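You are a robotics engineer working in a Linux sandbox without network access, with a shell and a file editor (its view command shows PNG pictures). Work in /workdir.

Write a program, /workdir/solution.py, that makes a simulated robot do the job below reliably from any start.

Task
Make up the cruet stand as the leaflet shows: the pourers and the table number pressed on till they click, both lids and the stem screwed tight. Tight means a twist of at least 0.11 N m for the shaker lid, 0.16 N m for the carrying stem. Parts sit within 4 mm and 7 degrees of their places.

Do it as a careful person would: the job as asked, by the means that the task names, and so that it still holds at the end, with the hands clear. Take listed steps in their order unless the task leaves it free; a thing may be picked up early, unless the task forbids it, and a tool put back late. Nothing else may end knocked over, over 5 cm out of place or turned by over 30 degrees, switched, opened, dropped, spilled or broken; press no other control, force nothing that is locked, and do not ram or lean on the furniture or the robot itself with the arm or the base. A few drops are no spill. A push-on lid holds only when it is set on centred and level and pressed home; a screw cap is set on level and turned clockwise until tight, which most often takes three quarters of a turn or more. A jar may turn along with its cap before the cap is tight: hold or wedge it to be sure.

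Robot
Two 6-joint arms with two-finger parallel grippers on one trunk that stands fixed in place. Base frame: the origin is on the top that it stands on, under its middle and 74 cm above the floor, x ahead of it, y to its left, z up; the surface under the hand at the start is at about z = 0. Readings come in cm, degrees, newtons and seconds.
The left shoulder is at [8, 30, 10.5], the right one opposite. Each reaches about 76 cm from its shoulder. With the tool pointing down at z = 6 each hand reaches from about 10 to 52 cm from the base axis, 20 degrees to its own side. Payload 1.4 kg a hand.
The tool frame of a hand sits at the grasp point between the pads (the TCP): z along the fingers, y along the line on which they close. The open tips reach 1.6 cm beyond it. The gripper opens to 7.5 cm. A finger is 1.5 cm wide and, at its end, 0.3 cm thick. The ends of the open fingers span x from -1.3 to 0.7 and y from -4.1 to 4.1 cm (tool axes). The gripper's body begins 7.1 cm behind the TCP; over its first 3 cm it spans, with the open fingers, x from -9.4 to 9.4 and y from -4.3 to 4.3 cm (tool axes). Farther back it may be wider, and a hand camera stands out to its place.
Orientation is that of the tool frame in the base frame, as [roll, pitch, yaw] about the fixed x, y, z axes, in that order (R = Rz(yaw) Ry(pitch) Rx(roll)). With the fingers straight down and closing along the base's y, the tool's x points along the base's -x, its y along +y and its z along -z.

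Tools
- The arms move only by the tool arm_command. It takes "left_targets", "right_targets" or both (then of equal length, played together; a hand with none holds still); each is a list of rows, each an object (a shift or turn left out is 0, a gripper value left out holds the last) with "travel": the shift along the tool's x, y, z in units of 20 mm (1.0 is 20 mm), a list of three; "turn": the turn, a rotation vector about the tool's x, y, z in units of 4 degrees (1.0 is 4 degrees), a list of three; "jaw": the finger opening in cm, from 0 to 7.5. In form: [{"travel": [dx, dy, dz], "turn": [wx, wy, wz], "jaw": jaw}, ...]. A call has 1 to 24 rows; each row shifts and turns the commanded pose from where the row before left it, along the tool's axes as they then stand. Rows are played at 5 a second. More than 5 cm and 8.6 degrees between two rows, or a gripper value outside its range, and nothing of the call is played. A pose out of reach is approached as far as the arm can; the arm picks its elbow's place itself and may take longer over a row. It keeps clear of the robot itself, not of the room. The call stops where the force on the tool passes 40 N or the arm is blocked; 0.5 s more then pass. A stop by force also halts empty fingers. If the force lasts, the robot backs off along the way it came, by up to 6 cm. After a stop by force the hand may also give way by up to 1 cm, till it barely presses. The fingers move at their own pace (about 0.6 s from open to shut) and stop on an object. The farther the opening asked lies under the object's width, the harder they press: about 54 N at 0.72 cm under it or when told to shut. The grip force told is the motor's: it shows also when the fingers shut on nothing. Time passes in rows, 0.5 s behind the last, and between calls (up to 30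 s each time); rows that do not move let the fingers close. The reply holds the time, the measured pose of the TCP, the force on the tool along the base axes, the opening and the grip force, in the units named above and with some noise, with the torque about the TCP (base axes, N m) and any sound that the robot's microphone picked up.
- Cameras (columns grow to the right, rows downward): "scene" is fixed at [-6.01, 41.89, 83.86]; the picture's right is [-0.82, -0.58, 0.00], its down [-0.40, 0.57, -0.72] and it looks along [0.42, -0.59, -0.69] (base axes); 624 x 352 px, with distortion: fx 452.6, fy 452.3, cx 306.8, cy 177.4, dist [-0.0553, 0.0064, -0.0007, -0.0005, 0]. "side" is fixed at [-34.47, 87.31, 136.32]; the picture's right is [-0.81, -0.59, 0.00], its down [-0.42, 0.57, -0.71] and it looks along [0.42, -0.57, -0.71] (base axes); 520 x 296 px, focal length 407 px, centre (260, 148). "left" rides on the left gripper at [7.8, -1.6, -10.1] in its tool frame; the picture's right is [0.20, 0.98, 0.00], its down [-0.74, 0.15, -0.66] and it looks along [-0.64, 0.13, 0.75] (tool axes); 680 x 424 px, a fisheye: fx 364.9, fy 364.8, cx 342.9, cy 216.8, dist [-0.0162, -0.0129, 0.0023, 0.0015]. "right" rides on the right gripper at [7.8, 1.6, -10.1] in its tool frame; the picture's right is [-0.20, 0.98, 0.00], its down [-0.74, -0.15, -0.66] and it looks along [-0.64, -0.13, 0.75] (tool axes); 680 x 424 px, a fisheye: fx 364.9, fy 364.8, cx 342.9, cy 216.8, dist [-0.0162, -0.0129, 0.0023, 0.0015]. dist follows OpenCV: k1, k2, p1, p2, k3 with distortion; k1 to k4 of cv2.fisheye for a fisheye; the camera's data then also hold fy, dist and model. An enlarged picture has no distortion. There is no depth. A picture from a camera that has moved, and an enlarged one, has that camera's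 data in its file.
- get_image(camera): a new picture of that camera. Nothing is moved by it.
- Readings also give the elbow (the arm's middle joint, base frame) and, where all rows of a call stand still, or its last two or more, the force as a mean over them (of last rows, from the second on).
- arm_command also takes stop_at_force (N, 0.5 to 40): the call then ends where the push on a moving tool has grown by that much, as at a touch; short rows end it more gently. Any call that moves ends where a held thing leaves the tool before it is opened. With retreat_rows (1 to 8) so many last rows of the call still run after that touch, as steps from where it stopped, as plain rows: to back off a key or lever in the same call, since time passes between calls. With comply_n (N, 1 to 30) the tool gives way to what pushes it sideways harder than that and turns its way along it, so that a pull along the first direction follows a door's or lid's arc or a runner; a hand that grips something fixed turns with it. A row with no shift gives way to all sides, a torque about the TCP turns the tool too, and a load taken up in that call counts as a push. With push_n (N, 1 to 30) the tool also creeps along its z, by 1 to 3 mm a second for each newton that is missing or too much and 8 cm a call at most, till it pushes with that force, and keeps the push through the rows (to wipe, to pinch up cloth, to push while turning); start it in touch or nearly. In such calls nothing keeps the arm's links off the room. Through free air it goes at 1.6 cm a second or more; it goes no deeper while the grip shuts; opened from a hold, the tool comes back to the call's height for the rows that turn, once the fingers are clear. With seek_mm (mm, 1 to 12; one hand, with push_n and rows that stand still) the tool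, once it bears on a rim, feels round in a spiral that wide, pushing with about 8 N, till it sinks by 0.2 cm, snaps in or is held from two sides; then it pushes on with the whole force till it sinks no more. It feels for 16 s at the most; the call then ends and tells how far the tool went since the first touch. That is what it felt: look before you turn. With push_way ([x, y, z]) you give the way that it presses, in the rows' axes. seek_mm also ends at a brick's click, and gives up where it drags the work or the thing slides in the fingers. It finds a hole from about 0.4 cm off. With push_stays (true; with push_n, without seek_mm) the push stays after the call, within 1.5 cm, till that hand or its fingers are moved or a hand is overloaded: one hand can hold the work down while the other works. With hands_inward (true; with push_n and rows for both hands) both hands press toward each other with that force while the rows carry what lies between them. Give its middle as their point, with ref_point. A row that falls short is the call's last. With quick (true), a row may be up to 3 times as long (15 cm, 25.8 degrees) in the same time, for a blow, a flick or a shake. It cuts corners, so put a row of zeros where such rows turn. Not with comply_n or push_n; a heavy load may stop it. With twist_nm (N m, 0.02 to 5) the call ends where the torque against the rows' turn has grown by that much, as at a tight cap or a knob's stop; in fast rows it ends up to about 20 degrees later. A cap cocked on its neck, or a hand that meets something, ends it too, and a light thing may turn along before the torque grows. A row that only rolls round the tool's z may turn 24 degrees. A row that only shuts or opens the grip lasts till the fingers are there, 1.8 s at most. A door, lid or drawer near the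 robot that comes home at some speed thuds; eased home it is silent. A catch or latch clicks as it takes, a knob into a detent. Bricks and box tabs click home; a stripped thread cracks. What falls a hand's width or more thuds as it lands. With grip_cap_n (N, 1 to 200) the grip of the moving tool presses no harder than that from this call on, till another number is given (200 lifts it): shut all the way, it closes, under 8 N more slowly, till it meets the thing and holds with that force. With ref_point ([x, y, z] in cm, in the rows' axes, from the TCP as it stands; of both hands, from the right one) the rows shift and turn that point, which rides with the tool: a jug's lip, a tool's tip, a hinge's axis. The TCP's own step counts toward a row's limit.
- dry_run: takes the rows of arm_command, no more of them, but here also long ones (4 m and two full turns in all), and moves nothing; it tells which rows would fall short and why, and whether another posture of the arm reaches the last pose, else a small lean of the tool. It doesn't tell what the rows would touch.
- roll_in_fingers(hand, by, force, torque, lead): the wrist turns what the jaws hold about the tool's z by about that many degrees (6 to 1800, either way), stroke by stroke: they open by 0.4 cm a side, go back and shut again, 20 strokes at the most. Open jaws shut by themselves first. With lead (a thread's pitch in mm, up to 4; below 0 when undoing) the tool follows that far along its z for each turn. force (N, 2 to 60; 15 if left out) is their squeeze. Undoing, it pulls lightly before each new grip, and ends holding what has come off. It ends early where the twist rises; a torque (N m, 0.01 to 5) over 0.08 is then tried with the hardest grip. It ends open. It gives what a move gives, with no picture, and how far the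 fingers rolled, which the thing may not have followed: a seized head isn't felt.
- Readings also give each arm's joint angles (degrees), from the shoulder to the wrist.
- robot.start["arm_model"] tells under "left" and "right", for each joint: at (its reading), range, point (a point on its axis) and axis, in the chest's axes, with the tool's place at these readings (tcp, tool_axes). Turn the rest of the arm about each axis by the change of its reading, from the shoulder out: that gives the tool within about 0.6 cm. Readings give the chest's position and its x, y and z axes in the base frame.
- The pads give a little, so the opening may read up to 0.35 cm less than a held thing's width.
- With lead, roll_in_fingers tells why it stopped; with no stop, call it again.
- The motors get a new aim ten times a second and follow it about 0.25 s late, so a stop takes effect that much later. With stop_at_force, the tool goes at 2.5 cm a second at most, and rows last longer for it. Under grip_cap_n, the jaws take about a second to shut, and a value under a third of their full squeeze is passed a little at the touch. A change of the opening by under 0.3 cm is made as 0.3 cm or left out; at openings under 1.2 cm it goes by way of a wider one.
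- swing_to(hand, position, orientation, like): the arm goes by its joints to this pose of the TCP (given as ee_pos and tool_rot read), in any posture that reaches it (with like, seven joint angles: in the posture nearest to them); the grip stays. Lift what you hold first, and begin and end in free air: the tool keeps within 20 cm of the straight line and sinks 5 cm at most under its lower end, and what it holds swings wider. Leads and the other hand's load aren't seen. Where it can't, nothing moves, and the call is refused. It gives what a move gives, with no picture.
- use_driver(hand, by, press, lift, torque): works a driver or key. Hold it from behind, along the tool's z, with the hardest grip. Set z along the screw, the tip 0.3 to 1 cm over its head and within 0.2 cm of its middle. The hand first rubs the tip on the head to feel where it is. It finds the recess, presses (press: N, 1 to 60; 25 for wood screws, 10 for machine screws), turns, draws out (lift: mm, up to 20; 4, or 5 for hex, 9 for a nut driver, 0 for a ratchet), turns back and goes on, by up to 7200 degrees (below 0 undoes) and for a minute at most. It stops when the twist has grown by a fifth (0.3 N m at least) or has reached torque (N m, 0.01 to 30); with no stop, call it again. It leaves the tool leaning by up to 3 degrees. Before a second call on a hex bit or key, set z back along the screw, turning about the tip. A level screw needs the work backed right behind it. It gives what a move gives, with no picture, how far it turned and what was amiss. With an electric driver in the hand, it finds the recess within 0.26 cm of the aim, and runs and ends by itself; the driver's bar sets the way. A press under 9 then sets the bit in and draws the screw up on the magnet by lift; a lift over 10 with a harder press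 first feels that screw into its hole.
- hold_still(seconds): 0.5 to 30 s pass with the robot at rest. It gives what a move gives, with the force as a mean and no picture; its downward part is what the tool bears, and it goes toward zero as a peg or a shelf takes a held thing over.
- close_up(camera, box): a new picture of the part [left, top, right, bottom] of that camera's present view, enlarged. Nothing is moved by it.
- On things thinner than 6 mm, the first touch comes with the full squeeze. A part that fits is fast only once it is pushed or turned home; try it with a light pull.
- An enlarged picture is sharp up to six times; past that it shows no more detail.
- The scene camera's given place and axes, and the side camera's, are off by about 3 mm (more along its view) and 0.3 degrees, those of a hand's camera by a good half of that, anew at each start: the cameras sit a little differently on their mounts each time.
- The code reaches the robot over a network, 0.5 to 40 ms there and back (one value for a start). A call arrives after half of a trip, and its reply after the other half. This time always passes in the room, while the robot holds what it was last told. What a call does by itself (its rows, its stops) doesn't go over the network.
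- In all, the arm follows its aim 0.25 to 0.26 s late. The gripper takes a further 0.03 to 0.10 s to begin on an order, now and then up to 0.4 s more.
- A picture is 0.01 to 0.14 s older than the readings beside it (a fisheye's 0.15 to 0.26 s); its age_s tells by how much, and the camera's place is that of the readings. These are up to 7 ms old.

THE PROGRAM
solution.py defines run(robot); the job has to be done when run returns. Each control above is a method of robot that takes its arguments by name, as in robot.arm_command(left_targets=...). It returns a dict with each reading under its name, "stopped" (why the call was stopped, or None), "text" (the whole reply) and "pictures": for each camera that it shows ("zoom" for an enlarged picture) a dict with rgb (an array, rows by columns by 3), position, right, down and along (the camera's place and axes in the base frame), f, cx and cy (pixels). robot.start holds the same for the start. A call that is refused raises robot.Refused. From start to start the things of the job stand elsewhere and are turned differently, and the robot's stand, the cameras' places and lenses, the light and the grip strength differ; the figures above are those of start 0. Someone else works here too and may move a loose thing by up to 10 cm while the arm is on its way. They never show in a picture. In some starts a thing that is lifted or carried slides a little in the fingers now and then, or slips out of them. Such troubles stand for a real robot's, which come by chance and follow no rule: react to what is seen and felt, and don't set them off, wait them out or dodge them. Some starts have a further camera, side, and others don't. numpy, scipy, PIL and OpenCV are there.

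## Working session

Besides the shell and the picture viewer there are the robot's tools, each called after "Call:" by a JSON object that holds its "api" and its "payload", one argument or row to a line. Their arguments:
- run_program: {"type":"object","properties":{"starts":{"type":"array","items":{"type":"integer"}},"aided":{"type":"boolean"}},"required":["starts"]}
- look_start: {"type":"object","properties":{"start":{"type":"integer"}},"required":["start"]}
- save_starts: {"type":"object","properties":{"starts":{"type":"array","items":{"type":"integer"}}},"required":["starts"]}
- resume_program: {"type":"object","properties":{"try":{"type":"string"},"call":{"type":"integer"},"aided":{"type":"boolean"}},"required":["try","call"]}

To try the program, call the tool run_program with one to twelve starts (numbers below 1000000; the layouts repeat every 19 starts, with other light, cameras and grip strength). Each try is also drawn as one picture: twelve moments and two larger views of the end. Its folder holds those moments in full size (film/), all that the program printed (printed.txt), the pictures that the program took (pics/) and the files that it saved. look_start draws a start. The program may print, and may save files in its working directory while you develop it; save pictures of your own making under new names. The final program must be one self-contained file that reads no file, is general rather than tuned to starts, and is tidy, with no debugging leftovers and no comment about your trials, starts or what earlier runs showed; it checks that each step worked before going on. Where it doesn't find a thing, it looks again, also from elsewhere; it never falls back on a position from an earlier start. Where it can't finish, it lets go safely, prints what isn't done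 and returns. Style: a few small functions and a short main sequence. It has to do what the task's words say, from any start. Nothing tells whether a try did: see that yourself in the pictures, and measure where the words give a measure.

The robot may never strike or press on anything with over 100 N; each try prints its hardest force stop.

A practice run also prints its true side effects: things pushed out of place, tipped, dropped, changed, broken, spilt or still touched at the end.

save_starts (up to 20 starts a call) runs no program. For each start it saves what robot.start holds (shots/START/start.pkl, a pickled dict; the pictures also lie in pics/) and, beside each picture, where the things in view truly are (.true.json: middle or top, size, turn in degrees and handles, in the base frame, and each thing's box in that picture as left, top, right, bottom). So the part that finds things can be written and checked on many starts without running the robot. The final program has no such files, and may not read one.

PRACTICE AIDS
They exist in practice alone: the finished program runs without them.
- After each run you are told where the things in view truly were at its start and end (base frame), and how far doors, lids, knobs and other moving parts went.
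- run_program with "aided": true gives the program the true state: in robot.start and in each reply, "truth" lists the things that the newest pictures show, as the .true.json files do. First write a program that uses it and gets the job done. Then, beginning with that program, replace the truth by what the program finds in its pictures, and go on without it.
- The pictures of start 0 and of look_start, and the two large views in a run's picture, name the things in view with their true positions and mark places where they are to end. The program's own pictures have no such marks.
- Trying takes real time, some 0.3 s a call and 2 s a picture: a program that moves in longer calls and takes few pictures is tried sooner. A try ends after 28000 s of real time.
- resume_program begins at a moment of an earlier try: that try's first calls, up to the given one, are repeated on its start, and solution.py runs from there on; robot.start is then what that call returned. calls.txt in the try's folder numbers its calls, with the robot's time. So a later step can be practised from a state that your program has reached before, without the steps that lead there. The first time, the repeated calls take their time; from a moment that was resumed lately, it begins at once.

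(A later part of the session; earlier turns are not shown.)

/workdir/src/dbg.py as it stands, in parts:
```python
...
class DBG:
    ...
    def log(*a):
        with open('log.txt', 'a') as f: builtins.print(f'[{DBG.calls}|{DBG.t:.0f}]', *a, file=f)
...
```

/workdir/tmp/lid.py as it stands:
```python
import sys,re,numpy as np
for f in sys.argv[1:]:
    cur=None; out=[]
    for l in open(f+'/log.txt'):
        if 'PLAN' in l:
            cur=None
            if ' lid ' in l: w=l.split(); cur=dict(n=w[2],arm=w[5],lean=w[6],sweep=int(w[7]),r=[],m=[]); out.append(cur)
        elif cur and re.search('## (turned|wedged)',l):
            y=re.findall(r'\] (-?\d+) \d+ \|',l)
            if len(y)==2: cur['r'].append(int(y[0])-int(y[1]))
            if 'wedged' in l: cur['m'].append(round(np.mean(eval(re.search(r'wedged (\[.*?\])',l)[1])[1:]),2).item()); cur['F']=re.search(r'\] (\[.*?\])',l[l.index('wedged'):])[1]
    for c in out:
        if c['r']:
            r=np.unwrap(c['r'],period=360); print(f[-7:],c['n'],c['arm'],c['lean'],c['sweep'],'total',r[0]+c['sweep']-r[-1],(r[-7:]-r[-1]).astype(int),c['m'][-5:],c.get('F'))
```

Call:
{"api": "run_program", "payload": {
  "starts": [77,78,81,82,84,85,87,88,89,91,92,93],
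  "aided": true
}}

```text
start 77: the program ran to its end; ended at 1573 s after 980 calls; force stops 0; side effects: none; picture: runs/020_start77/film.png
truly, at the start (base frame, cm): cruet stand base middle [38.0, -22.5, 1.3], turned -90.0 degrees; small oil cruet middle [45.8, 9.7, 5.7], turned -90.0 degrees; small vinegar cruet middle [47.9, -1.0, 5.7], turned -116.0 degrees; glazed salt shaker middle [37.9, -41.7, 3.4], turned 52.0 degrees; glazed pepper shaker middle [36.6, -53.7, 3.4], turned -92.0 degrees; toothpick holder middle [26.9, 4.1, 3.7], turned -90.0 degrees; cruet pourer middle [35.8, 9.6, 3.3], turned -90.0 degrees; cruet pourer middle [49.3, -16.7, 1.3], turned -6.0 degrees; shaker lid middle [27.9, -45.4, 1.4], turned -92.0 degrees; shaker lid middle [27.6, -53.4, 1.4], turned -92.0 degrees; carrying stem middle [45.9, -59.1, 7.6], turned -92.0 degrees; table number middle [49.4, -25.4, 0.9], turned -137.0 degrees; cruet tray middle [37.2, -52.7, 1.1], turned -92.0 degrees; cruet tray middle [36.9, 4.6, 0.9], turned -90.0 degrees; spray arm tray middle [30.0, 20.5, -24.4], turned -90.0 degrees; burger press plunger middle [6.0, -97.0, 30.2], slid to -0.0 (shut 0.0, open 8.5)
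truly, at the end (base frame, cm): cruet stand base middle [38.1, -22.5, 1.3], turned -90.0 degrees; small oil cruet middle [41.0, -16.4, 6.2], turned -100.0 degrees; small vinegar cruet middle [41.1, -28.8, 6.2], turned -95.0 degrees; glazed salt shaker middle [34.3, -16.2, 3.9], turned -16.0 degrees; glazed pepper shaker middle [34.2, -28.6, 3.9], turned -80.0 degrees; toothpick holder middle [34.1, -22.5, 4.2], turned -131.0 degrees; cruet pourer middle [41.1, -28.8, 13.0], turned -144.0 degrees; cruet pourer middle [41.0, -16.4, 13.0], turned 159.0 degrees; shaker lid middle [34.3, -16.2, 6.9], turned 71.0 degrees; shaker lid middle [34.2, -28.6, 6.9], turned 98.0 degrees; carrying stem middle [41.1, -22.5, 8.6], turned -26.0 degrees; table number middle [41.1, -22.5, 17.1], turned 92.0 degrees; cruet tray middle [37.2, -52.7, 1.1], turned -92.0 degrees; cruet tray middle [36.9, 4.6, 0.9], turned -90.0 degrees; leaflet middle [64.7, -22.7, 13.3], turned -89.0 degrees
truly, parts that move: burger press plunger slides from 0 (shut) to 85 (open) mm: -0 at the start, -0 to -0 on the way, -0 at the end; salad spinner basket turns from 0 (shut) to 360 (open) degrees: -0 at the start, -0 to -0 on the way, -0 at the end

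start 78: the program ran to its end; ended at 1392 s after 887 calls; force stops 0; side effects: none; picture: runs/020_start78/film.png
truly, at the start (base frame, cm): cruet stand base middle [38.0, -22.5, 1.3], turned -90.0 degrees; small oil cruet middle [45.8, 9.8, 5.7], turned -86.0 degrees; small vinegar cruet middle [46.5, -1.2, 5.7], turned -86.0 degrees; glazed salt shaker middle [37.6, -41.4, 3.4], turned -42.0 degrees; glazed pepper shaker middle [36.3, -53.5, 3.4], turned -91.0 degrees; toothpick holder middle [27.2, 3.0, 3.7], turned -86.0 degrees; cruet pourer middle [35.8, 9.1, 3.3], turned -86.0 degrees; cruet pourer middle [36.6, -1.9, 3.3], turned -86.0 degrees; shaker lid middle [27.4, -45.4, 1.4], turned -91.0 degrees; shaker lid middle [27.3, -53.4, 1.4], turned -91.0 degrees; carrying stem middle [45.8, -58.6, 7.6], turned -91.0 degrees; table number middle [50.6, -16.7, 0.9], turned 6.0 degrees; leaflet middle [64.5, -22.5, 13.3], turned -90.0 degrees; cruet tray middle [36.9, -52.5, 1.1], turned -91.0 degrees; cruet tray middle [37.2, 4.2, 0.9], turned -86.0 degrees
truly, at the end (base frame, cm): cruet stand base middle [38.0, -22.5, 1.3], turned -90.0 degrees; small oil cruet middle [41.0, -16.4, 6.2], turned -77.0 degrees; small vinegar cruet middle [41.1, -28.7, 6.2], turned -117.0 degrees; glazed salt shaker middle [34.3, -16.2, 3.9], turned -109.0 degrees; glazed pepper shaker middle [34.2, -28.6, 3.9], turned -99.0 degrees; toothpick holder middle [34.1, -22.5, 4.2], turned -119.0 degrees; cruet pourer middle [41.1, -28.7, 13.0], turned -153.0 degrees; cruet pourer middle [41.0, -16.4, 13.0], turned -117.0 degrees; shaker lid middle [34.3, -16.2, 6.9], turned 66.0 degrees; shaker lid middle [34.2, -28.6, 6.9], turned 91.0 degrees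; carrying stem middle [41.0, -22.5, 8.6], turned -30.0 degrees; table number middle [41.0, -22.5, 17.1], turned 90.0 degrees; cruet tray middle [36.8, -52.5, 1.1], turned -91.0 degrees; cruet tray middle [37.2, 4.1, 0.9], turned -86.0 degrees; leaflet middle [64.5, -22.5, 13.3], turned -90.0 degrees

start 81: the program ran to its end; ended at 1594 s after 996 calls; force stops 0; side effects: none; picture: runs/020_start81/film.png
truly, at the start (base frame, cm): cruet stand base middle [38.0, -22.5, 1.3], turned -90.0 degrees; small oil cruet middle [46.2, 9.1, 5.7], turned -92.0 degrees; small vinegar cruet middle [45.9, -1.9, 5.7], turned -92.0 degrees; glazed salt shaker middle [37.0, -43.9, 3.4], turned -92.0 degrees; glazed pepper shaker middle [36.7, -51.9, 3.4], turned -92.0 degrees; toothpick holder middle [27.1, 4.2, 3.7], turned -92.0 degrees; cruet pourer middle [36.2, 9.4, 3.3], turned -92.0 degrees; cruet pourer middle [46.0, -7.6, 1.7], turned 162.0 degrees; shaker lid middle [28.0, -43.6, 1.4], turned -92.0 degrees; shaker lid middle [27.8, -51.6, 1.4], turned -92.0 degrees; carrying stem middle [46.1, -57.2, 7.6], turned -92.0 degrees; table number middle [46.4, -41.2, 1.4], turned 139.0 degrees; cruet tray middle [37.3, -50.9, 1.1], turned -92.0 degrees; cruet tray middle [37.1, 4.4, 0.9], turned -92.0 degrees; spray arm tray middle [30.0, 20.5, -24.4], turned -90.0 degrees; burger press plunger middle [6.0, -97.0, 30.2], slid to -0.0 (shut 0.0, open 8.5)
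truly, at the end (base frame, cm): cruet stand base middle [38.2, -22.6, 1.3], turned -91.0 degrees; small oil cruet middle [41.2, -16.5, 6.2], turned -103.0 degrees; small vinegar cruet middle [41.2, -28.9, 6.2], turned -71.0 degrees; glazed salt shaker middle [34.6, -16.4, 3.9], turned -139.0 degrees; glazed pepper shaker middle [34.2, -28.6, 3.9], turned -112.0 degrees; toothpick holder middle [34.2, -22.6, 4.2], turned -140.0 degrees; cruet pourer middle [41.2, -28.9, 13.0], turned -143.0 degrees; cruet pourer middle [41.2, -16.5, 13.0], turned 177.0 degrees; shaker lid middle [34.6, -16.4, 6.9], turned 68.0 degrees; shaker lid middle [34.2, -28.6, 6.9], turned 52.0 degrees; carrying stem middle [41.2, -22.6, 8.6], turned -34.0 degrees; table number middle [41.2, -22.6, 17.1], turned 90.0 degrees; cruet tray middle [37.3, -50.9, 1.1], turned -92.0 degrees; cruet tray middle [40.2, 6.8, 0.9], turned -106.0 degrees; leaflet middle [64.5, -22.5, 13.3], turned -90.0 degrees
truly, parts that move: burger press plunger slides from 0 (shut) to 85 (open) mm: -0 at the start, -0 to -0 on the way, -0 at the end; salad spinner basket turns from 0 (shut) to 360 (open) degrees: -0 at the start, -0 to -0 on the way, -0 at the end

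start 82: the program ran to its end; ended at 1591 s after 983 calls; force stops 0; side effects: none; picture: runs/020_start82/film.png
truly, at the start (base frame, cm): cruet stand base middle [38.0, -22.5, 1.3], turned -90.0 degrees; small oil cruet middle [47.0, 10.0, 5.7], turned -90.0 degrees; small vinegar cruet middle [47.0, -1.0, 5.7], turned -90.0 degrees; glazed salt shaker middle [37.5, -43.0, 3.4], turned -90.0 degrees; glazed pepper shaker middle [37.5, -51.0, 3.4], turned -90.0 degrees; toothpick holder middle [28.0, 4.5, 3.7], turned -90.0 degrees; cruet pourer middle [37.0, 10.0, 3.3], turned -90.0 degrees; cruet pourer middle [37.0, -1.0, 3.3], turned -90.0 degrees; shaker lid middle [28.5, -43.0, 1.4], turned -90.0 degrees; shaker lid middle [28.5, -51.0, 1.4], turned -90.0 degrees; carrying stem middle [47.0, -56.0, 7.6], turned -90.0 degrees; table number middle [49.0, -41.0, 1.3], turned -166.0 degrees; cruet tray middle [38.0, -50.0, 1.1], turned -90.0 degrees; cruet tray middle [38.0, 5.0, 0.9], turned -90.0 degrees; salad spinner basket middle [35.0, -100.5, 16.9], turned to -0.0 degrees (shut 0.0, open 360.0); salad spinner middle [35.9, -100.5, 18.7], turned -90.0 degrees
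truly, at the end (base frame, cm): cruet stand base middle [38.1, -22.5, 1.3], turned -90.0 degrees; small oil cruet middle [41.1, -16.5, 6.2], turned -87.0 degrees; small vinegar cruet middle [41.2, -28.8, 6.2], turned -118.0 degrees; glazed salt shaker middle [34.4, -16.3, 3.9], turned -137.0 degrees; glazed pepper shaker middle [34.2, -28.6, 3.9], turned -138.0 degrees; toothpick holder middle [34.2, -22.5, 4.2], turned -124.0 degrees; cruet pourer middle [41.2, -28.8, 13.0], turned -146.0 degrees; cruet pourer middle [41.1, -16.5, 13.0], turned -120.0 degrees; shaker lid middle [34.4, -16.3, 6.9], turned 74.0 degrees; shaker lid middle [34.2, -28.6, 6.9], turned 127.0 degrees; carrying stem middle [41.1, -22.5, 8.6], turned -31.0 degrees; table number middle [41.1, -22.5, 17.1], turned 91.0 degrees; cruet tray middle [44.8, -56.3, 1.1], turned -68.0 degrees; cruet tray middle [38.1, 4.9, 0.9], turned -90.0 degrees; leaflet middle [65.6, -22.1, 13.3], turned -87.0 degrees
truly, parts that move: salad spinner basket turns from 0 (shut) to 360 (open) degrees: -0 at the start, -0 to -0 on the way, -0 at the end

start 84: the program ran to its end; ended at 1310 s after 836 calls; force stops 0; side effects: none; picture: runs/020_start84/film.png
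truly, at the start (base frame, cm): cruet stand base middle [38.0, -22.5, 1.3], turned -90.0 degrees; small oil cruet middle [47.0, 10.0, 5.7], turned -90.0 degrees; small vinegar cruet middle [47.0, -1.0, 5.7], turned -90.0 degrees; glazed salt shaker middle [37.9, -41.1, 3.4], turned -23.0 degrees; glazed pepper shaker middle [37.5, -51.0, 3.4], turned -90.0 degrees; toothpick holder middle [28.0, 4.5, 3.7], turned -90.0 degrees; cruet pourer middle [37.0, 10.0, 3.3], turned -90.0 degrees; cruet pourer middle [37.0, -1.0, 3.3], turned -90.0 degrees; shaker lid middle [28.5, -43.0, 1.4], turned -90.0 degrees; shaker lid middle [28.5, -51.0, 1.4], turned -90.0 degrees; carrying stem middle [47.0, -56.0, 7.6], turned -90.0 degrees; table number middle [51.4, -39.2, 1.6], turned 66.0 degrees; cruet tray middle [38.0, -50.0, 1.1], turned -90.0 degrees; cruet tray middle [38.0, 5.0, 0.9], turned -90.0 degrees; burger press plunger middle [6.0, -97.0, 30.2], slid to -0.0 (shut 0.0, open 8.5); salad spinner basket middle [35.0, -100.5, 16.9], turned to -0.0 degrees (shut 0.0, open 360.0)
truly, at the end (base frame, cm): cruet stand base middle [38.2, -22.6, 1.3], turned -89.0 degrees; small oil cruet middle [40.9, -16.3, 6.2], turned -97.0 degrees; small vinegar cruet middle [41.4, -28.7, 6.2], turned -122.0 degrees; glazed salt shaker middle [34.3, -16.5, 3.9], turned -77.0 degrees; glazed pepper shaker middle [34.5, -28.7, 3.9], turned -172.0 degrees; toothpick holder middle [34.2, -22.7, 4.2], turned -126.0 degrees; cruet pourer middle [41.4, -28.7, 13.0], turned -154.0 degrees; cruet pourer middle [40.9, -16.3, 13.0], turned -108.0 degrees; shaker lid middle [34.3, -16.5, 6.9], turned 78.0 degrees; shaker lid middle [34.5, -28.7, 6.9], turned 47.0 degrees; carrying stem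 middle [41.2, -22.5, 8.6], turned -16.0 degrees; table number middle [41.2, -22.5, 17.1], turned 92.0 degrees; cruet tray middle [37.9, -50.2, 1.1], turned -91.0 degrees; cruet tray middle [37.9, 5.0, 0.9], turned -90.0 degrees; leaflet middle [64.5, -22.5, 13.3], turned -90.0 degrees
truly, parts that move: burger press plunger slides from 0 (shut) to 85 (open) mm: -0 at the start, -0 to -0 on the way, -0 at the end; salad spinner basket turns from 0 (shut) to 360 (open) degrees: -0 at the start, -0 to -0 on the way, -0 at the end

start 85: the program ran to its end; ended at 2416 s after 1299 calls; force stops 0; side effects: none; picture: runs/020_start85/film.png
truly, at the start (base frame, cm): cruet stand base middle [38.0, -22.5, 1.3], turned -90.0 degrees; small oil cruet middle [46.4, 8.8, 5.7], turned -90.0 degrees; small vinegar cruet middle [46.4, -2.2, 5.7], turned -90.0 degrees; glazed salt shaker middle [39.8, -38.9, 3.4], turned -105.0 degrees; glazed pepper shaker middle [37.4, -50.8, 3.4], turned -90.0 degrees; toothpick holder middle [27.4, 3.3, 3.7], turned -90.0 degrees; cruet pourer middle [36.4, 8.8, 3.3], turned -90.0 degrees; cruet pourer middle [50.9, -11.6, 1.3], turned -74.0 degrees; shaker lid middle [28.4, -42.8, 1.4], turned -90.0 degrees; shaker lid middle [28.4, -50.8, 1.4], turned -90.0 degrees; carrying stem middle [46.8, -55.9, 7.6], turned -90.0 degrees; table number middle [51.2, -44.1, 1.3], turned -25.0 degrees; cruet tray middle [37.9, -49.8, 1.1], turned -90.0 degrees; cruet tray middle [37.4, 3.8, 0.9], turned -90.0 degrees; burger press plunger middle [6.0, -97.0, 30.2], slid to -0.0 (shut 0.0, open 8.5); salad spinner basket middle [35.0, -100.5, 16.9], turned to -0.0 degrees (shut 0.0, open 360.0)
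truly, at the end (base frame, cm): cruet stand base middle [38.1, -22.5, 1.3], turned -90.0 degrees; small oil cruet middle [41.2, -16.4, 6.2], turned -102.0 degrees; small vinegar cruet middle [41.1, -28.8, 6.2], turned -130.0 degrees; glazed salt shaker middle [34.4, -16.4, 3.9], turned -174.0 degrees; glazed pepper shaker middle [34.2, -28.6, 3.9], turned -135.0 degrees; toothpick holder middle [34.0, -22.5, 4.2], turned -129.0 degrees; cruet pourer middle [41.1, -28.8, 13.0], turned -152.0 degrees; cruet pourer middle [41.2, -16.4, 13.0], turned 141.0 degrees; shaker lid middle [34.4, -16.4, 6.9], turned 122.0 degrees; shaker lid middle [34.2, -28.6, 6.9], turned 91.0 degrees; carrying stem middle [41.1, -22.5, 8.6], turned -28.0 degrees; table number middle [41.1, -22.5, 17.1], turned 90.0 degrees; cruet tray middle [37.7, -50.3, 1.1], turned -90.0 degrees; leaflet middle [64.5, -22.5, 13.3], turned -90.0 degrees; cruet tray middle [37.4, 3.8, 0.9], turned -90.0 degrees
truly, parts that move: burger press plunger slides from 0 (shut) to 85 (open) mm: -0 at the start, -0 to -0 on the way, -0 at the end; salad spinner basket turns from 0 (shut) to 360 (open) degrees: -0 at the start, -0 to -0 on the way, -0 at the end

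start 87: the program ran to its end; ended at 1500 s after 966 calls; force stops 0; side effects: none; picture: runs/020_start87/film.png
truly, at the start (base frame, cm): cruet stand base middle [38.0, -22.5, 1.3], turned -90.0 degrees; small oil cruet middle [47.0, 10.0, 5.7], turned -90.0 degrees; small vinegar cruet middle [47.0, -1.0, 5.7], turned -90.0 degrees; glazed salt shaker middle [37.7, -44.1, 3.4], turned -32.0 degrees; glazed pepper shaker middle [37.3, -50.9, 3.4], turned -90.0 degrees; toothpick holder middle [28.0, 4.5, 3.7], turned -90.0 degrees; cruet pourer middle [37.0, 10.0, 3.3], turned -90.0 degrees; cruet pourer middle [49.7, -13.0, 1.3], turned -60.0 degrees; shaker lid middle [28.3, -43.0, 1.4], turned -90.0 degrees; shaker lid middle [28.3, -51.0, 1.4], turned -90.0 degrees; carrying stem middle [46.8, -55.9, 7.6], turned -90.0 degrees; table number middle [50.5, -24.0, 0.9], turned 154.0 degrees; cruet tray middle [37.8, -49.9, 1.1], turned -90.0 degrees; cruet tray middle [38.0, 5.0, 0.9], turned -90.0 degrees; spray arm tray middle [30.0, 20.5, -24.4], turned -90.0 degrees; burger press plunger middle [6.0, -97.0, 30.2], slid to -0.0 (shut 0.0, open 8.5)
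truly, at the end (base frame, cm): cruet stand base middle [38.1, -22.5, 1.3], turned -90.0 degrees; small oil cruet middle [41.1, -16.3, 6.2], turned -104.0 degrees; small vinegar cruet middle [41.1, -28.8, 6.2], turned -127.0 degrees; glazed salt shaker middle [34.4, -16.4, 3.9], turned -91.0 degrees; glazed pepper shaker middle [34.2, -28.6, 3.9], turned -111.0 degrees; toothpick holder middle [34.0, -22.6, 4.2], turned -130.0 degrees; cruet pourer middle [41.1, -16.3, 13.0], turned -123.0 degrees; cruet pourer middle [41.1, -28.8, 13.0], turned -133.0 degrees; shaker lid middle [34.4, -16.4, 6.9], turned 82.0 degrees; shaker lid middle [34.2, -28.6, 6.9], turned 74.0 degrees; carrying stem middle [41.1, -22.6, 8.6], turned -34.0 degrees; table number middle [41.1, -22.6, 17.1], turned 90.0 degrees; cruet tray middle [37.8, -49.9, 1.1], turned -90.0 degrees; cruet tray middle [37.9, 5.0, 0.9], turned -90.0 degrees; leaflet middle [64.5, -22.5, 13.3], turned -90.0 degrees
truly, parts that move: burger press plunger slides from 0 (shut) to 85 (open) mm: -0 at the start, -0 to -0 on the way, -0 at the end; salad spinner basket turns from 0 (shut) to 360 (open) degrees: -0 at the start, -0 to -0 on the way, -0 at the end

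start 88: the program ran to its end; ended at 1634 s after 1035 calls; force stops 0; side effects: none; picture: runs/020_start88/film.png
truly, at the start (base frame, cm): cruet stand base middle [38.0, -22.5, 1.3], turned -90.0 degrees; small oil cruet middle [45.4, 9.8, 5.7], turned -88.0 degrees; small vinegar cruet middle [47.6, -1.0, 5.7], turned -60.0 degrees; glazed salt shaker middle [38.1, -41.2, 3.4], turned -151.0 degrees; glazed pepper shaker middle [36.3, -53.1, 3.4], turned -85.0 degrees; toothpick holder middle [26.6, 3.6, 3.7], turned -88.0 degrees; cruet pourer middle [35.4, 9.4, 3.3], turned -88.0 degrees; cruet pourer middle [50.6, -11.0, 1.3], turned -120.0 degrees; shaker lid middle [26.6, -46.0, 1.4], turned -85.0 degrees; shaker lid middle [27.3, -53.9, 1.4], turned -85.0 degrees; carrying stem middle [46.2, -57.3, 7.6], turned -85.0 degrees; table number middle [47.4, -40.8, 1.3], turned 46.0 degrees; cruet tray middle [36.7, -52.1, 1.1], turned -85.0 degrees; cruet tray middle [36.5, 4.4, 0.9], turned -88.0 degrees; salad spinner basket middle [35.0, -100.5, 16.9], turned to -0.0 degrees (shut 0.0, open 360.0); salad spinner middle [35.9, -100.5, 18.7], turned -90.0 degrees
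truly, at the end (base frame, cm): cruet stand base middle [38.0, -22.4, 1.3], turned -90.0 degrees; small oil cruet middle [41.0, -16.3, 6.2], turned -106.0 degrees; small vinegar cruet middle [41.1, -28.7, 6.2], turned -86.0 degrees; glazed salt shaker middle [34.4, -16.2, 3.9], turned 139.0 degrees; glazed pepper shaker middle [34.2, -28.5, 3.9], turned 77.0 degrees; toothpick holder middle [34.1, -22.5, 4.2], turned -128.0 degrees; cruet pourer middle [41.0, -16.3, 13.0], turned -127.0 degrees; cruet pourer middle [41.1, -28.7, 13.0], turned -94.0 degrees; shaker lid middle [34.4, -16.2, 6.9], turned 76.0 degrees; shaker lid middle [34.2, -28.5, 6.9], turned -91.0 degrees; carrying stem middle [41.0, -22.4, 8.6], turned -26.0 degrees; table number middle [41.0, -22.4, 17.1], turned 89.0 degrees; cruet tray middle [36.7, -52.1, 1.1], turned -85.0 degrees; cruet tray middle [36.5, 4.4, 0.9], turned -88.0 degrees; leaflet middle [64.5, -22.5, 13.3], turned -90.0 degrees
truly, parts that move: salad spinner basket turns from 0 (shut) to 360 (open) degrees: -0 at the start, -0 to -0 on the way, -0 at the end

start 89: the program ran to its end; ended at 1267 s after 761 calls; force stops 0; side effects: none; picture: runs/020_start89/film.png
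truly, at the start (base frame, cm): cruet stand base middle [38.0, -22.5, 1.3], turned -90.0 degrees; small oil cruet middle [47.0, 10.0, 5.7], turned -90.0 degrees; small vinegar cruet middle [47.0, -1.0, 5.7], turned -90.0 degrees; glazed salt shaker middle [46.8, -44.2, 3.4], turned -139.0 degrees; glazed pepper shaker middle [35.8, -54.1, 3.4], turned -92.0 degrees; toothpick holder middle [28.0, 4.5, 3.7], turned -90.0 degrees; cruet pourer middle [37.0, 10.0, 3.3], turned -90.0 degrees; cruet pourer middle [37.0, -1.0, 3.3], turned -90.0 degrees; shaker lid middle [27.0, -45.8, 1.4], turned -92.0 degrees; shaker lid middle [26.8, -53.8, 1.4], turned -92.0 degrees; carrying stem middle [45.2, -59.3, 7.6], turned -92.0 degrees; table number middle [49.9, -22.0, 0.9], turned -131.0 degrees; cruet tray middle [36.3, -53.1, 1.1], turned -92.0 degrees; cruet tray middle [38.0, 5.0, 0.9], turned -90.0 degrees
truly, at the end (base frame, cm): cruet stand base middle [38.0, -22.5, 1.3], turned -90.0 degrees; small oil cruet middle [40.9, -16.3, 6.2], turned -101.0 degrees; small vinegar cruet middle [41.1, -28.7, 6.2], turned -68.0 degrees; glazed salt shaker middle [46.9, -44.0, 3.4], turned -138.0 degrees; glazed pepper shaker middle [34.2, -28.6, 3.9], turned -106.0 degrees; toothpick holder middle [34.1, -22.6, 4.2], turned -119.0 degrees; cruet pourer middle [40.9, -16.3, 13.0], turned -118.0 degrees; cruet pourer middle [41.1, -28.7, 13.0], turned -131.0 degrees; shaker lid middle [27.0, -45.8, 1.4], turned -92.0 degrees; shaker lid middle [34.2, -28.6, 6.9], turned 62.0 degrees; carrying stem middle [41.0, -22.5, 8.6], turned -27.0 degrees; table number middle [16.8, -19.1, 0.9], turned -122.0 degrees; cruet tray middle [36.3, -53.1, 1.1], turned -92.0 degrees;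 cruet tray middle [38.0, 4.9, 0.9], turned -90.0 degrees; leaflet middle [64.5, -22.5, 13.3], turned -90.0 degrees
Not done: the salt shaker (no free way for the right arm)
Not done: the first lid (the salt shaker is not on the stand)
Not done: the toothpick holder (the right arm was stopped: out of reach)
Not done: the table number (the right arm was stopped: out of reach)

start 91: the program ran to its end; ended at 1161 s after 672 calls; force stops 0; side effects: none; picture: runs/020_start91/film.png
truly, at the start (base frame, cm): cruet stand base middle [38.0, -22.5, 1.3], turned -90.0 degrees; small oil cruet middle [45.8, 9.6, 5.7], turned -86.0 degrees; small vinegar cruet middle [48.2, -3.3, 5.7], turned 35.0 degrees; glazed salt shaker middle [51.3, -33.4, 3.0], turned 169.0 degrees; glazed pepper shaker middle [36.4, -55.8, 3.4], turned -87.0 degrees; toothpick holder middle [27.2, 2.9, 3.7], turned -86.0 degrees; cruet pourer middle [35.8, 9.0, 3.3], turned -86.0 degrees; cruet pourer middle [36.5, -2.0, 3.3], turned -86.0 degrees; shaker lid middle [27.0, -48.3, 1.4], turned -87.0 degrees; shaker lid middle [27.4, -56.3, 1.4], turned -87.0 degrees; carrying stem middle [46.2, -60.3, 7.6], turned -87.0 degrees; table number middle [41.6, -43.1, 1.5], turned 116.0 degrees; leaflet middle [65.2, -23.6, 13.3], turned -89.0 degrees; cruet tray middle [37.2, 4.1, 0.9], turned -86.0 degrees; cruet tray middle [36.9, -54.8, 1.1], turned -87.0 degrees
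truly, at the end (base frame, cm): cruet stand base middle [38.1, -22.4, 1.3], turned -89.0 degrees; small oil cruet middle [41.0, -16.3, 6.2], turned -85.0 degrees; small vinegar cruet middle [41.2, -28.6, 6.2], turned 2.0 degrees; glazed salt shaker middle [51.4, -33.3, 3.0], turned 168.0 degrees; glazed pepper shaker middle [34.3, -28.6, 3.9], turned 94.0 degrees; toothpick holder middle [34.0, -22.5, 4.2], turned -120.0 degrees; cruet pourer middle [41.0, -16.3, 13.0], turned -114.0 degrees; cruet pourer middle [41.2, -28.6, 13.0], turned -133.0 degrees; shaker lid middle [27.0, -48.3, 1.4], turned -87.0 degrees; shaker lid middle [34.3, -28.6, 6.9], turned -70.0 degrees; carrying stem middle [41.1, -22.4, 8.6], turned -25.0 degrees; table number middle [41.1, -22.4, 17.1], turned 91.0 degrees; cruet tray middle [36.8, -54.8, 1.1], turned -87.0 degrees; cruet tray middle [37.2, 4.0, 0.9], turned -86.0 degrees; leaflet middle [65.2, -23.6, 13.3], turned -89.0 degrees
Not done: the salt shaker (no free way for the right arm)
Not done: the first lid (the salt shaker is not on the stand)

start 92: the program ran to its end; ended at 1371 s after 856 calls; force stops 0; side effects: none; picture: runs/020_start92/film.png
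truly, at the start (base frame, cm): cruet stand base middle [38.0, -2.5, 1.3], turned -90.0 degrees; small oil cruet middle [46.4, 30.2, 5.7], turned -92.0 degrees; small vinegar cruet middle [47.3, 18.2, 5.7], turned -73.0 degrees; glazed salt shaker middle [37.1, -18.2, 3.4], turned 168.0 degrees; glazed pepper shaker middle [34.8, -30.6, 3.4], turned -84.0 degrees; toothpick holder middle [27.2, 25.4, 3.7], turned -92.0 degrees; cruet pourer middle [36.4, 30.6, 3.3], turned -92.0 degrees; cruet pourer middle [50.4, 4.5, 1.3], turned -5.0 degrees; shaker lid middle [25.0, -23.6, 1.4], turned -84.0 degrees; shaker lid middle [25.9, -31.5, 1.4], turned -84.0 degrees; carrying stem middle [44.8, -34.5, 7.6], turned -84.0 degrees; table number middle [49.6, -8.1, 0.9], turned -18.0 degrees; cruet tray middle [37.2, 25.5, 0.9], turned -92.0 degrees; cruet tray middle [35.2, -29.5, 1.1], turned -84.0 degrees; leaflet middle [64.5, -2.5, 13.3], turned -90.0 degrees
truly, at the end (base frame, cm): cruet stand base middle [38.1, -2.4, 1.3], turned -89.0 degrees; small oil cruet middle [41.0, 3.7, 6.2], turned -137.0 degrees; small vinegar cruet middle [41.3, -8.7, 6.2], turned -19.0 degrees; glazed salt shaker middle [34.3, 3.7, 3.9], turned 30.0 degrees; glazed pepper shaker middle [34.3, -8.6, 3.9], turned -97.0 degrees; toothpick holder middle [34.1, -2.6, 4.2], turned -123.0 degrees; cruet pourer middle [41.0, 3.7, 13.0], turned -115.0 degrees; cruet pourer middle [41.3, -8.7, 13.0], turned -137.0 degrees; shaker lid middle [34.3, 3.7, 6.9], turned 36.0 degrees; shaker lid middle [34.3, -8.6, 6.9], turned 87.0 degrees; carrying stem middle [41.1, -2.4, 8.6], turned -32.0 degrees; table number middle [41.1, -2.4, 17.1], turned 91.0 degrees; cruet tray middle [35.2, -29.5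, 1.1], turned -84.0 degrees; cruet tray middle [37.2, 25.5, 0.9], turned -92.0 degrees; salad spinner lid middle [34.5, -80.5, 25.5], turned to -0.0 degrees (shut 0.0, open 105.0); salad spinner basket middle [35.0, -80.5, 16.9], turned to -0.0 degrees (shut 0.0, open 360.0)
truly, parts that move: salad spinner lid turns from 0 (shut) to 105 (open) degrees: -0 at the start, -0 to -0 on the way, -0 at the end; salad spinner basket turns from 0 (shut) to 360 (open) degrees: -0 at the start, -0 to -0 on the way, -0 at the end

start 93: the program ran to its end; ended at 1491 s after 937 calls; force stops 0; side effects: none; picture: runs/020_start93/film.png
truly, at the start (base frame, cm): cruet stand base middle [38.0, -2.5, 1.3], turned -90.0 degrees; small oil cruet middle [44.7, 31.0, 5.7], turned -90.0 degrees; small vinegar cruet middle [50.7, 5.7, 5.3], turned -170.0 degrees; glazed salt shaker middle [41.7, -23.6, 3.4], turned -57.0 degrees; glazed pepper shaker middle [37.5, -31.0, 3.4], turned -90.0 degrees; toothpick holder middle [25.7, 25.5, 3.7], turned -90.0 degrees; cruet pourer middle [34.7, 31.0, 3.3], turned -90.0 degrees; cruet pourer middle [47.5, 16.2, 1.7], turned -95.0 degrees; shaker lid middle [28.5, -23.0, 1.4], turned -90.0 degrees; shaker lid middle [28.5, -31.0, 1.4], turned -90.0 degrees; carrying stem middle [47.0, -36.0, 7.6], turned -90.0 degrees; table number middle [48.0, -19.2, 1.3], turned -72.0 degrees; cruet tray middle [38.0, -30.0, 1.1], turned -90.0 degrees; cruet tray middle [35.7, 26.0, 0.9], turned -90.0 degrees; leaflet middle [64.6, -2.5, 13.3], turned -90.0 degrees; spray arm tray middle [30.0, 40.5, -24.4], turned -90.0 degrees
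truly, at the end (base frame, cm): cruet stand base middle [38.0, -2.5, 1.3], turned -90.0 degrees; small oil cruet middle [41.0, 3.6, 6.2], turned -129.0 degrees; small vinegar cruet middle [41.1, -8.8, 6.2], turned 176.0 degrees; glazed salt shaker middle [34.4, 3.7, 3.9], turned -100.0 degrees; glazed pepper shaker middle [34.2, -8.6, 3.9], turned -125.0 degrees; toothpick holder middle [34.0, -2.6, 4.2], turned -130.0 degrees; cruet pourer middle [41.0, 3.6, 13.0], turned -125.0 degrees; cruet pourer middle [41.1, -8.8, 13.0], turned -169.0 degrees; shaker lid middle [34.4, 3.7, 6.9], turned 67.0 degrees; shaker lid middle [34.2, -8.6, 6.9], turned 72.0 degrees; carrying stem middle [41.0, -2.5, 8.6], turned -33.0 degrees; table number middle [41.0, -2.5, 17.1], turned 89.0 degrees; cruet tray middle [38.0, -30.5, 1.1], turned -91.0 degrees; cruet tray middle [35.7, 26.0, 0.9], turned -90.0 degrees; salad spinner basket middle [35.0, -80.5, 16.9], turned to -0.0 degrees (shut 0.0, open 360.0); salad spinner lid middle [34.5, -80.5, 25.5], turned to -0.0 degrees (shut 0.0, open 105.0)
truly, parts that move: salad spinner basket turns from 0 (shut) to 360 (open) degrees: -0 at the start, -0 to -0 on the way, -0 at the end; salad spinner lid turns from 0 (shut) to 105 (open) degrees: -0 at the start, -0 to -0 on the way, -0 at the end
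```

```bash
cd /workdir/runs; awk 'NR%25==1' /tmp/mon.txt | head -12; cat > ../tmp/sum.sh <<'E'
#!/bin/bash
for d in "$@"; do echo "== $d"; grep -E 'PLAN|TROUBLE' $d/log.txt | sed -E 's/\[([0-9]+)\|[0-9]+\]/\1/; s/ +\[.*//; s/PLAN //; s/TROUBLE/!!/; s/ (stand|oil cruet|vinegar cruet|salt shaker|pepper shaker|stem) *$/ >/; s/first /1/; s/second /2/; s/toothpick |table | cruet| shaker|the //g; s/right /r/; s/left /l/; s/did not go into its place/nogo/; s/is not where it was/missing/; s/ 0 >/>/' | awk '{t=$0; sub(/^[0-9]+ /,"",t); if(t==p){printf "+"}else{printf "; %s", $0}; p=t} END {print ""}' | cut -c1-1100; done
E
chmod +x ../tmp/sum.sh; ../tmp/sum.sh 020_*; python3 ../tmp/lid.py 020_* | cut -c1-150
```

```text
07:27:14 358 3626 0.93 1
07:39:47 3056 928 12.29 49
07:52:20 2948 1036 0.87 49
08:04:51 3073 911 3.09 49
08:17:23 2946 1038 4.07 49
08:29:54 2142 1842 1.26 34
08:42:25 697 3287 0.34 5
08:54:56 582 3402 0.33 5
== 020_start77
; 24 1pourer 14.4 r130 0; 55 number 19.4 r-85 0; 78 stem 4.4 r40 120 >; 223 oil 2.2 l45>; 272 vinegar 4.3 r50>; 322 1pourer 7.1 r-45>; 332 !! 1pourer missing; 341 1pourer 9.4 r-50>; 392 2pourer 2.6 r25>; 437 salt 2.6 r40>; 489 pepper 2.7 r40>; 529 1lid 16.9 r-5 60 >; 668 2lid 21.0 r-10 30 >; 892 holder 5.5 r45>; 940 number 11.4 r75>
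== 020_start78
; 24 stem 4.3 r40 135 >; 150 oil 3.5 l50>; 191 vinegar 4.0 r-20>; 232 1pourer 2.4 r25>; 270 2pourer 2.5 r25>; 307 salt 2.5 r40>; 353 pepper 2.7 r40>; 404 1lid 14.4 r-15 60 >; 545 2lid 21.9 r-5 30 >; 769 holder 5.3 r45>; 826 number 19.7 r95>; 862 number 3.0 r30>
== 020_start81
; 32 stem 4.3 r35 120 >; 174 oil 2.4 l45>; 219 vinegar 4.4 r45>; 272 1pourer 14.0 l125 0; 303 1pourer 7.0 r60>; 357 2pourer 2.9 r30>; 398 salt 2.5 r40>; 441 pepper 2.7 r40>; 482 1lid 16.6 r-5 60 >; 494 !! 1lid missing; 506 1lid 15.9 r-5 60 >; 639 2lid 20.6 r-10 30 >; 864 holder 5.6 r45>; 922 number 95.0 r-110 0; 955 number 10.9 r75>
== 020_start82
; 24 stem 4.3 r35 120 >; 166 oil 3.2 l50>; 207 vinegar 3.9 r-25>; 252 1pourer 2.4 r25>; 297 2pourer 2.6 r25>; 345 salt 2.6 r40>; 387 pepper 2.8 r40>; 426 1lid 14.8 r-5 60 >; 556 2lid 41.7 r25 30 >; 576 !! 2lid missing; 610 2lid 21.2 r-5 30 >; 848 holder 5.4 r45>; 909 number 24.9 r-90 0; 942 number 11.0 r75>
== 020_start84
; 24 number 20.5 r120 0; 46 stem 4.3 r35 135 >; 180 oil 3.2 l45>; 227 vinegar 4.3 r-25>; 280 1pourer 2.4 r25>; 329 2pourer 2.6 r25>; 370 salt 2.5 r40>; 412 pepper 2.8 r40>; 453 1lid 15.6 r-15 60 >; 583 2lid 22.8 r10 45 >; 741 holder 5.4 r45>; 794 number 12.0 r75>
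== 020_start85
; 24 1pourer 15.4 r105 0; 36 !! 1pourer missing; 68 1pourer 14.2 r90 0; 115 stem 4.3 r35 120 >; 287 oil 2.3 l45>; 348 vinegar 5.2 r45>; 435 1pourer 7.3 r65>; 504 2pourer 2.5 r25>; 569 salt 2.8 r45>; 637 pepper 2.8 r40>; 671 1lid 16.2 r-10 60 >; 824 2lid 14.9 r40 60 >; 841 !! 2lid missing; 853 2lid 14.7 r35 75 >; 872 !! 2lid missing; 895 2lid 21.0 r35 75 >; 914 !! 2lid missing; 936 2lid 22.5 r-5 30 >; 1174 holder 5.5 r50>; 1228 number 55.7 r95>; 1273 number 3.0 r30>
== 020_start87
; 32 number 20.7 r125 0; 53 stem 4.3 r40 135 >; 183 oil 2.3 l45>; 224 vinegar 3.9 r-25>; 273 1pourer 2.7 r25>; 318 2pourer 10.1 r70>; 358 salt 2.7 r40>; 404 pepper 2.8 r40>; 451 1lid 15.6 r-10 60 >; 581 2lid 20.4 r-5 30 >; 594 !! 2lid missing; 606 2lid 20.3 r-5 30 >; 618 !! 2lid missing; 630 2lid 21.2 r-10 30 >; 865 holder 5.2 r45>; 924 number 11.2 r75>
== 020_start88
; 23 2pourer 14.1 r115 0; 54 number 25.0 r140 0; 80 stem 4.3 r40 120 >; 224 oil 2.1 l45>; 265 vinegar 4.0 r-20>; 308 1pourer 2.6 r25>; 354 2pourer 7.9 r70>; 400 salt 2.6 r45>; 440 pepper 3.0 r40>; 487 1lid 15.0 r-15 60 >; 617 2lid 20.1 r-5 30 >; 936 holder 5.3 r45>; 984 number 11.2 l85>
== 020_start89
; 24 number 19.6 r-80 0; 46 stem 4.4 r40 120 >; 187 oil 3.2 l45>; 201 !! rarm was stopped: out of reach; 232 vinegar 3.6 r45>; 289 1pourer 3.0 r25>; 336 2pourer 2.3 r25>; 378 salt 2.7 r40>; 393 !! no free way for rarm++++++++; 403 pepper 2.6 r40>; 442 2lid 22.1 r-10 30 >; 677 holder 2.2 r-30>; 716 !! holder missing; 720 !! rarm was stopped: out of reach++++++++++++++++
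== 020_start91
; 23 stem 4.4 r40 120 >; 169 oil 3.4 l50>; 205 vinegar 3.7 r50>; 255 1pourer 2.8 r25>; 307 2pourer 2.3 r20>; 350 salt 3.6 r40>; 364 !! no free way for rarm++++++++; 374 pepper 2.8 r40>; 418 2lid 19.8 r35 75 >; 559 holder 2.0 r-25>; 604 number 168.9 r110 0; 632 number 11.7 r75>
== 020_start92
; 24 2pourer 10.9 l-65 0; 55 number 18.3 r-85 0; 76 stem 4.7 r40 105 >; 222 oil 1.9 l40>; 263 vinegar 5.6 r50>; 306 1pourer 2.8 l30>; 350 2pourer 7.6 r60>; 390 salt 2.7 r40>; 435 pepper 2.4 r-20>; 477 1lid 26.9 l35 90 >; 589 2lid 15.5 r-5 45 >; 757 holder 5.2 l45>; 811 number 9.3 l75>
== 020_start93
; 30 number 17.6 r-90 0; 51 stem 4.4 r40 120 >; 207 oil 2.0 l40>; 244 vinegar 3.8 r45>; 290 1pourer 2.9 l30>; 339 2pourer 8.8 l65>; 384 salt 2.8 r40>; 426 pepper 2.5 r40>; 471 1lid 22.1 r-5 30 >; 705 2lid 14.9 r-5 60 >; 834 holder 5.2 r50>; 889 number 9.8 l75>
start77 first right -5 60 total 541 [248 189 130  71  10   0   0] [0.1, 0.19, 0.2] [-5.5, 6.6, 24.9]
start77 second right -10 30 total 542 [84 59 31 13  0 -1  0] [0.06, 0.07, 0.18, 0.16, 0.2] [-4.2, -7.0, 22.2]
start78 first right -15 60 total 541 [249 192 134  77  19   0   0] [0.05, 0.16, 0.19] [-4.4, 5.3, 23.4]
start78 second right -5 30 total 541 [84 56 26  6  0  0  0] [0.03, 0.1, 0.19, 0.16, 0.17] [-5.2, -6.9, 22.3]
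start81 first right -5 60 total 541 [249 189 133  75  19   0   0] [0.04, 0.17, 0.21] [-5.1, 6.0, 23.4]
start81 second right -10 30 total 541 [85 56 29  2  0  0  0] [0.02, 0.11, 0.17, 0.18, 0.2] [-2.2, -6.3, 22.6]
start82 first right -5 60 total 542 [250 190 132  73  14   0   0] [0.04, 0.21, 0.17] [-5.3, 5.9, 24.2]
start82 second right -5 30 total 542 [89 65 37 13  0  0  0] [0.01, 0.01, 0.14, 0.11, 0.12] [-5.5, -5.4, 23.2]
start84 first right -15 60 total 542 [248 189 132  73  18   0   0] [0.07, 0.18, 0.18] [-6.6, 4.4, 23.2]
start84 second right 10 45 total 540 [152 108  64  21   0   0   0] [0.05, 0.1, 0.16, 0.17] [-4.7, -6.4, 24.1]
start85 first right -10 60 total 541 [249 191 133  76  20   0   0] [0.05, 0.14, 0.17] [-3.7, 5.1, 22.2]
start85 second right -5 30 total 542 [91 64 35 13  0  0  0] [0.02, 0.03, 0.12, 0.11, 0.12] [-4.9, -6.9, 21.8]
start87 first right -10 60 total 542 [249 190 131  74  18   1   0] [0.06, 0.16, 0.19] [-2.5, 7.1, 26.0]
start87 second right -10 30 total 542 [66 37 17  1  0  0  0] [0.01, 0.11, 0.12, 0.14, 0.15] [-5.7, -6.4, 22.5]
start88 first right -15 60 total 540 [249 191 129  68  12  -1   0] [0.04, 0.15, 0.12] [-5.3, 6.6, 25.9]
start88 second right -5 30 total 543 [0 0 1 1 0 0 0] [0.1, 0.09, 0.11, 0.08, 0.15] [-4.4, -6.5, 21.9]
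start89 second right -10 30 total 542 [55 34 12  5  0  0  0] [0.06, 0.06, 0.14, 0.18, 0.12] [-0.2, -7.0, 23.8]
start91 second right 35 75 total 542 [175 102  30   0   0   0   0] [0.01, 0.07, 0.11, 0.1, 0.16] [-5.9, -7.6, 22.7]
start92 first left 35 90 total 543 [364 276 188 100  14   0   0] [0.08, 0.19, 0.19] [-4.3, 6.9, 23.3]
start92 second right -5 45 total 541 [191 147 104  61  20   0   0] [0.06, 0.13, 0.28] [-4.6, -7.3, 23.3]
start93 first right -5 30 total 541 [86 60 35 12  0  0  0] [0.04, 0.06, 0.12, 0.18, 0.17] [-5.6, 4.9, 22.2]
start93 second right -5 60 total 542 [248 189 131  71  19   0   0] [0.02, 0.17, 0.14] [-5.4, -6.8, 22.9]
```

```bash
cd /workdir/runs; sed -n '/^\[378|/,/^\[395|/p' 020_start89/log.txt | grep -v ' look ' | cut -c1-260; echo; sed -n '/^\[350|/,/^\[365|/p' 020_start91/log.txt | grep -v ' look ' | cut -c1-260; echo; sed -n '/^\[70[0-9]|/,/^\[722|/p' 020_start89/log.txt | grep -v ' look ' | cut -c1-330;  grep -B1 '^\[201.*TROUBLE' 020_start89/log.txt | cut -c1-330
```

```text
[378|641]   ## done [2.2, -0.3, 1.8] [-0.02, 0.04, -0.05] z 17.73 4.18 [41.1, -28.8, 13.0] -131 0 | [41.1, -28.8, 6.2] -68 0 | [2.05 0.86 0.1 ] tilt 0/0
[378|641] PLAN salt shaker 2.7 right 40 0 stand [0. 0. 1.] [-3.8  6.2  0.9]
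[383|646]   confirm salt shaker 0.2 [0.66 0.59] [ 2.23  0.92 -0.09] tilt 0/0
[387|652]   hover salt shaker [ 2.22  0.91 -0.1 ] tilt 0/0 miss [-0.15  0.13 -0.3  -0.07  0.1  -0.09] sd [0.27 0.21 0.18 0.05 0.04 0.03]
[389|655]   gripped salt shaker 3.71 59.0 [ 2.22  0.91 -0.1 ] tilt 0/0
[393|664] TROUBLE no free way for the right arm
[394|695] TROUBLE no free way for the right arm
[395|726] TROUBLE no free way for the right arm

[350|577]   ## done [-0.7, -1.5, -1.2] [-0.01, -0.05, 0.01] z 18.14 4.21 [41.1, -28.6, 13.0] -133 0 | [41.1, -28.6, 6.2] 2 0 | [ 0.11 -0.1   0.07] tilt 0/0
[350|577] PLAN salt shaker 3.6 right 40 0 stand [0. 0. 1.] [-3.8  6.2  0.9]
[355|584]   confirm salt shaker 0.2 [0.68 0.57 0.56] [ 0.07  0.   -0.09] tilt 0/0
[359|588]   hover salt shaker [ 0.09 -0.04 -0.09] tilt 0/0 miss [ 0.07  0.01  0.1  -0.07  0.13  0.17] sd [0.13 0.15 0.17 0.04 0.03 0.03]
[361|592]   gripped salt shaker 3.67 50.4 [ 0.09 -0.14 -0.09] tilt 0/0
[364|628] TROUBLE no free way for the right arm
[365|660] TROUBLE no free way for the right arm

[700|1205]   confirm toothpick holder 0.2 [0.41] [2.14 0.83 0.14] tilt 1/1
[703|1208]   align toothpick holder [2.12 0.81 0.14] tilt 1/0 | [ 2.11  0.94 -0.07] tilt 0/0 off [-0.01  0.09  0.78] tilt 0.5 sd [0.75 1.58 1.99 0.12 0.06 0.1 ]
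[706|1211]   align toothpick holder [2.11 0.72 0.16] tilt 0/1 | [ 2.11  0.94 -0.07] tilt 0/0 off [ 0.08 -0.13  0.8 ] tilt 0.1 sd [0.74 1.55 1.99 0.12 0.06 0.08]
[709|1214]   align toothpick holder [2.13 0.78 0.19] tilt 0/1 | [ 2.1   0.94 -0.07] tilt 0/0 off [0.   0.03 0.63] tilt 0.2 sd [0.72 1.44 1.98 0.11 0.06 0.08]
[711|1218]   down toothpick holder 0.20 [2.09 0.78 0.17] tilt 1/1 [-1.2, 1.7, 4.5]
[716|1223]   confirm toothpick holder 0.2 [0.26] [2.04 0.85 0.34] tilt 1/0
[716|1223]   confirm toothpick holder 1 [0.27] [2.03 0.84 0.35] tilt 0/0
[716|1223]   confirm toothpick holder 1 [0.26] [2.03 0.84 0.35] tilt 0/0
[716|1223] TROUBLE the toothpick holder is not where it was
[720|1237]   call r {} pos [26.11, -28.67, 20.12] F [-0.2, -0.2, -0.6] M [-0.04, -0.06, 0.08] {'right hand out of reach, approached as far as the arm can': 'row 4 (row 4: joint 4 at its end (1 is at the shoulder); short by 0.3 cm and 2.0 degrees)'}
[720|1237] TROUBLE the right arm was stopped: out of reach
[201|382]   call r {} pos [26.39, -38.25, 20.66] F [3.7, 0.4, 3.6] M [0.04, 0.0, -0.01] {'right hand out of reach, approached as far as the arm can': 'row 16 (row 16: joint 4 at its end (1 is at the shoulder); short by 0.5 cm and 2.0 degrees)'}
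[201|382] TROUBLE the right arm was stopped: out of reach
```

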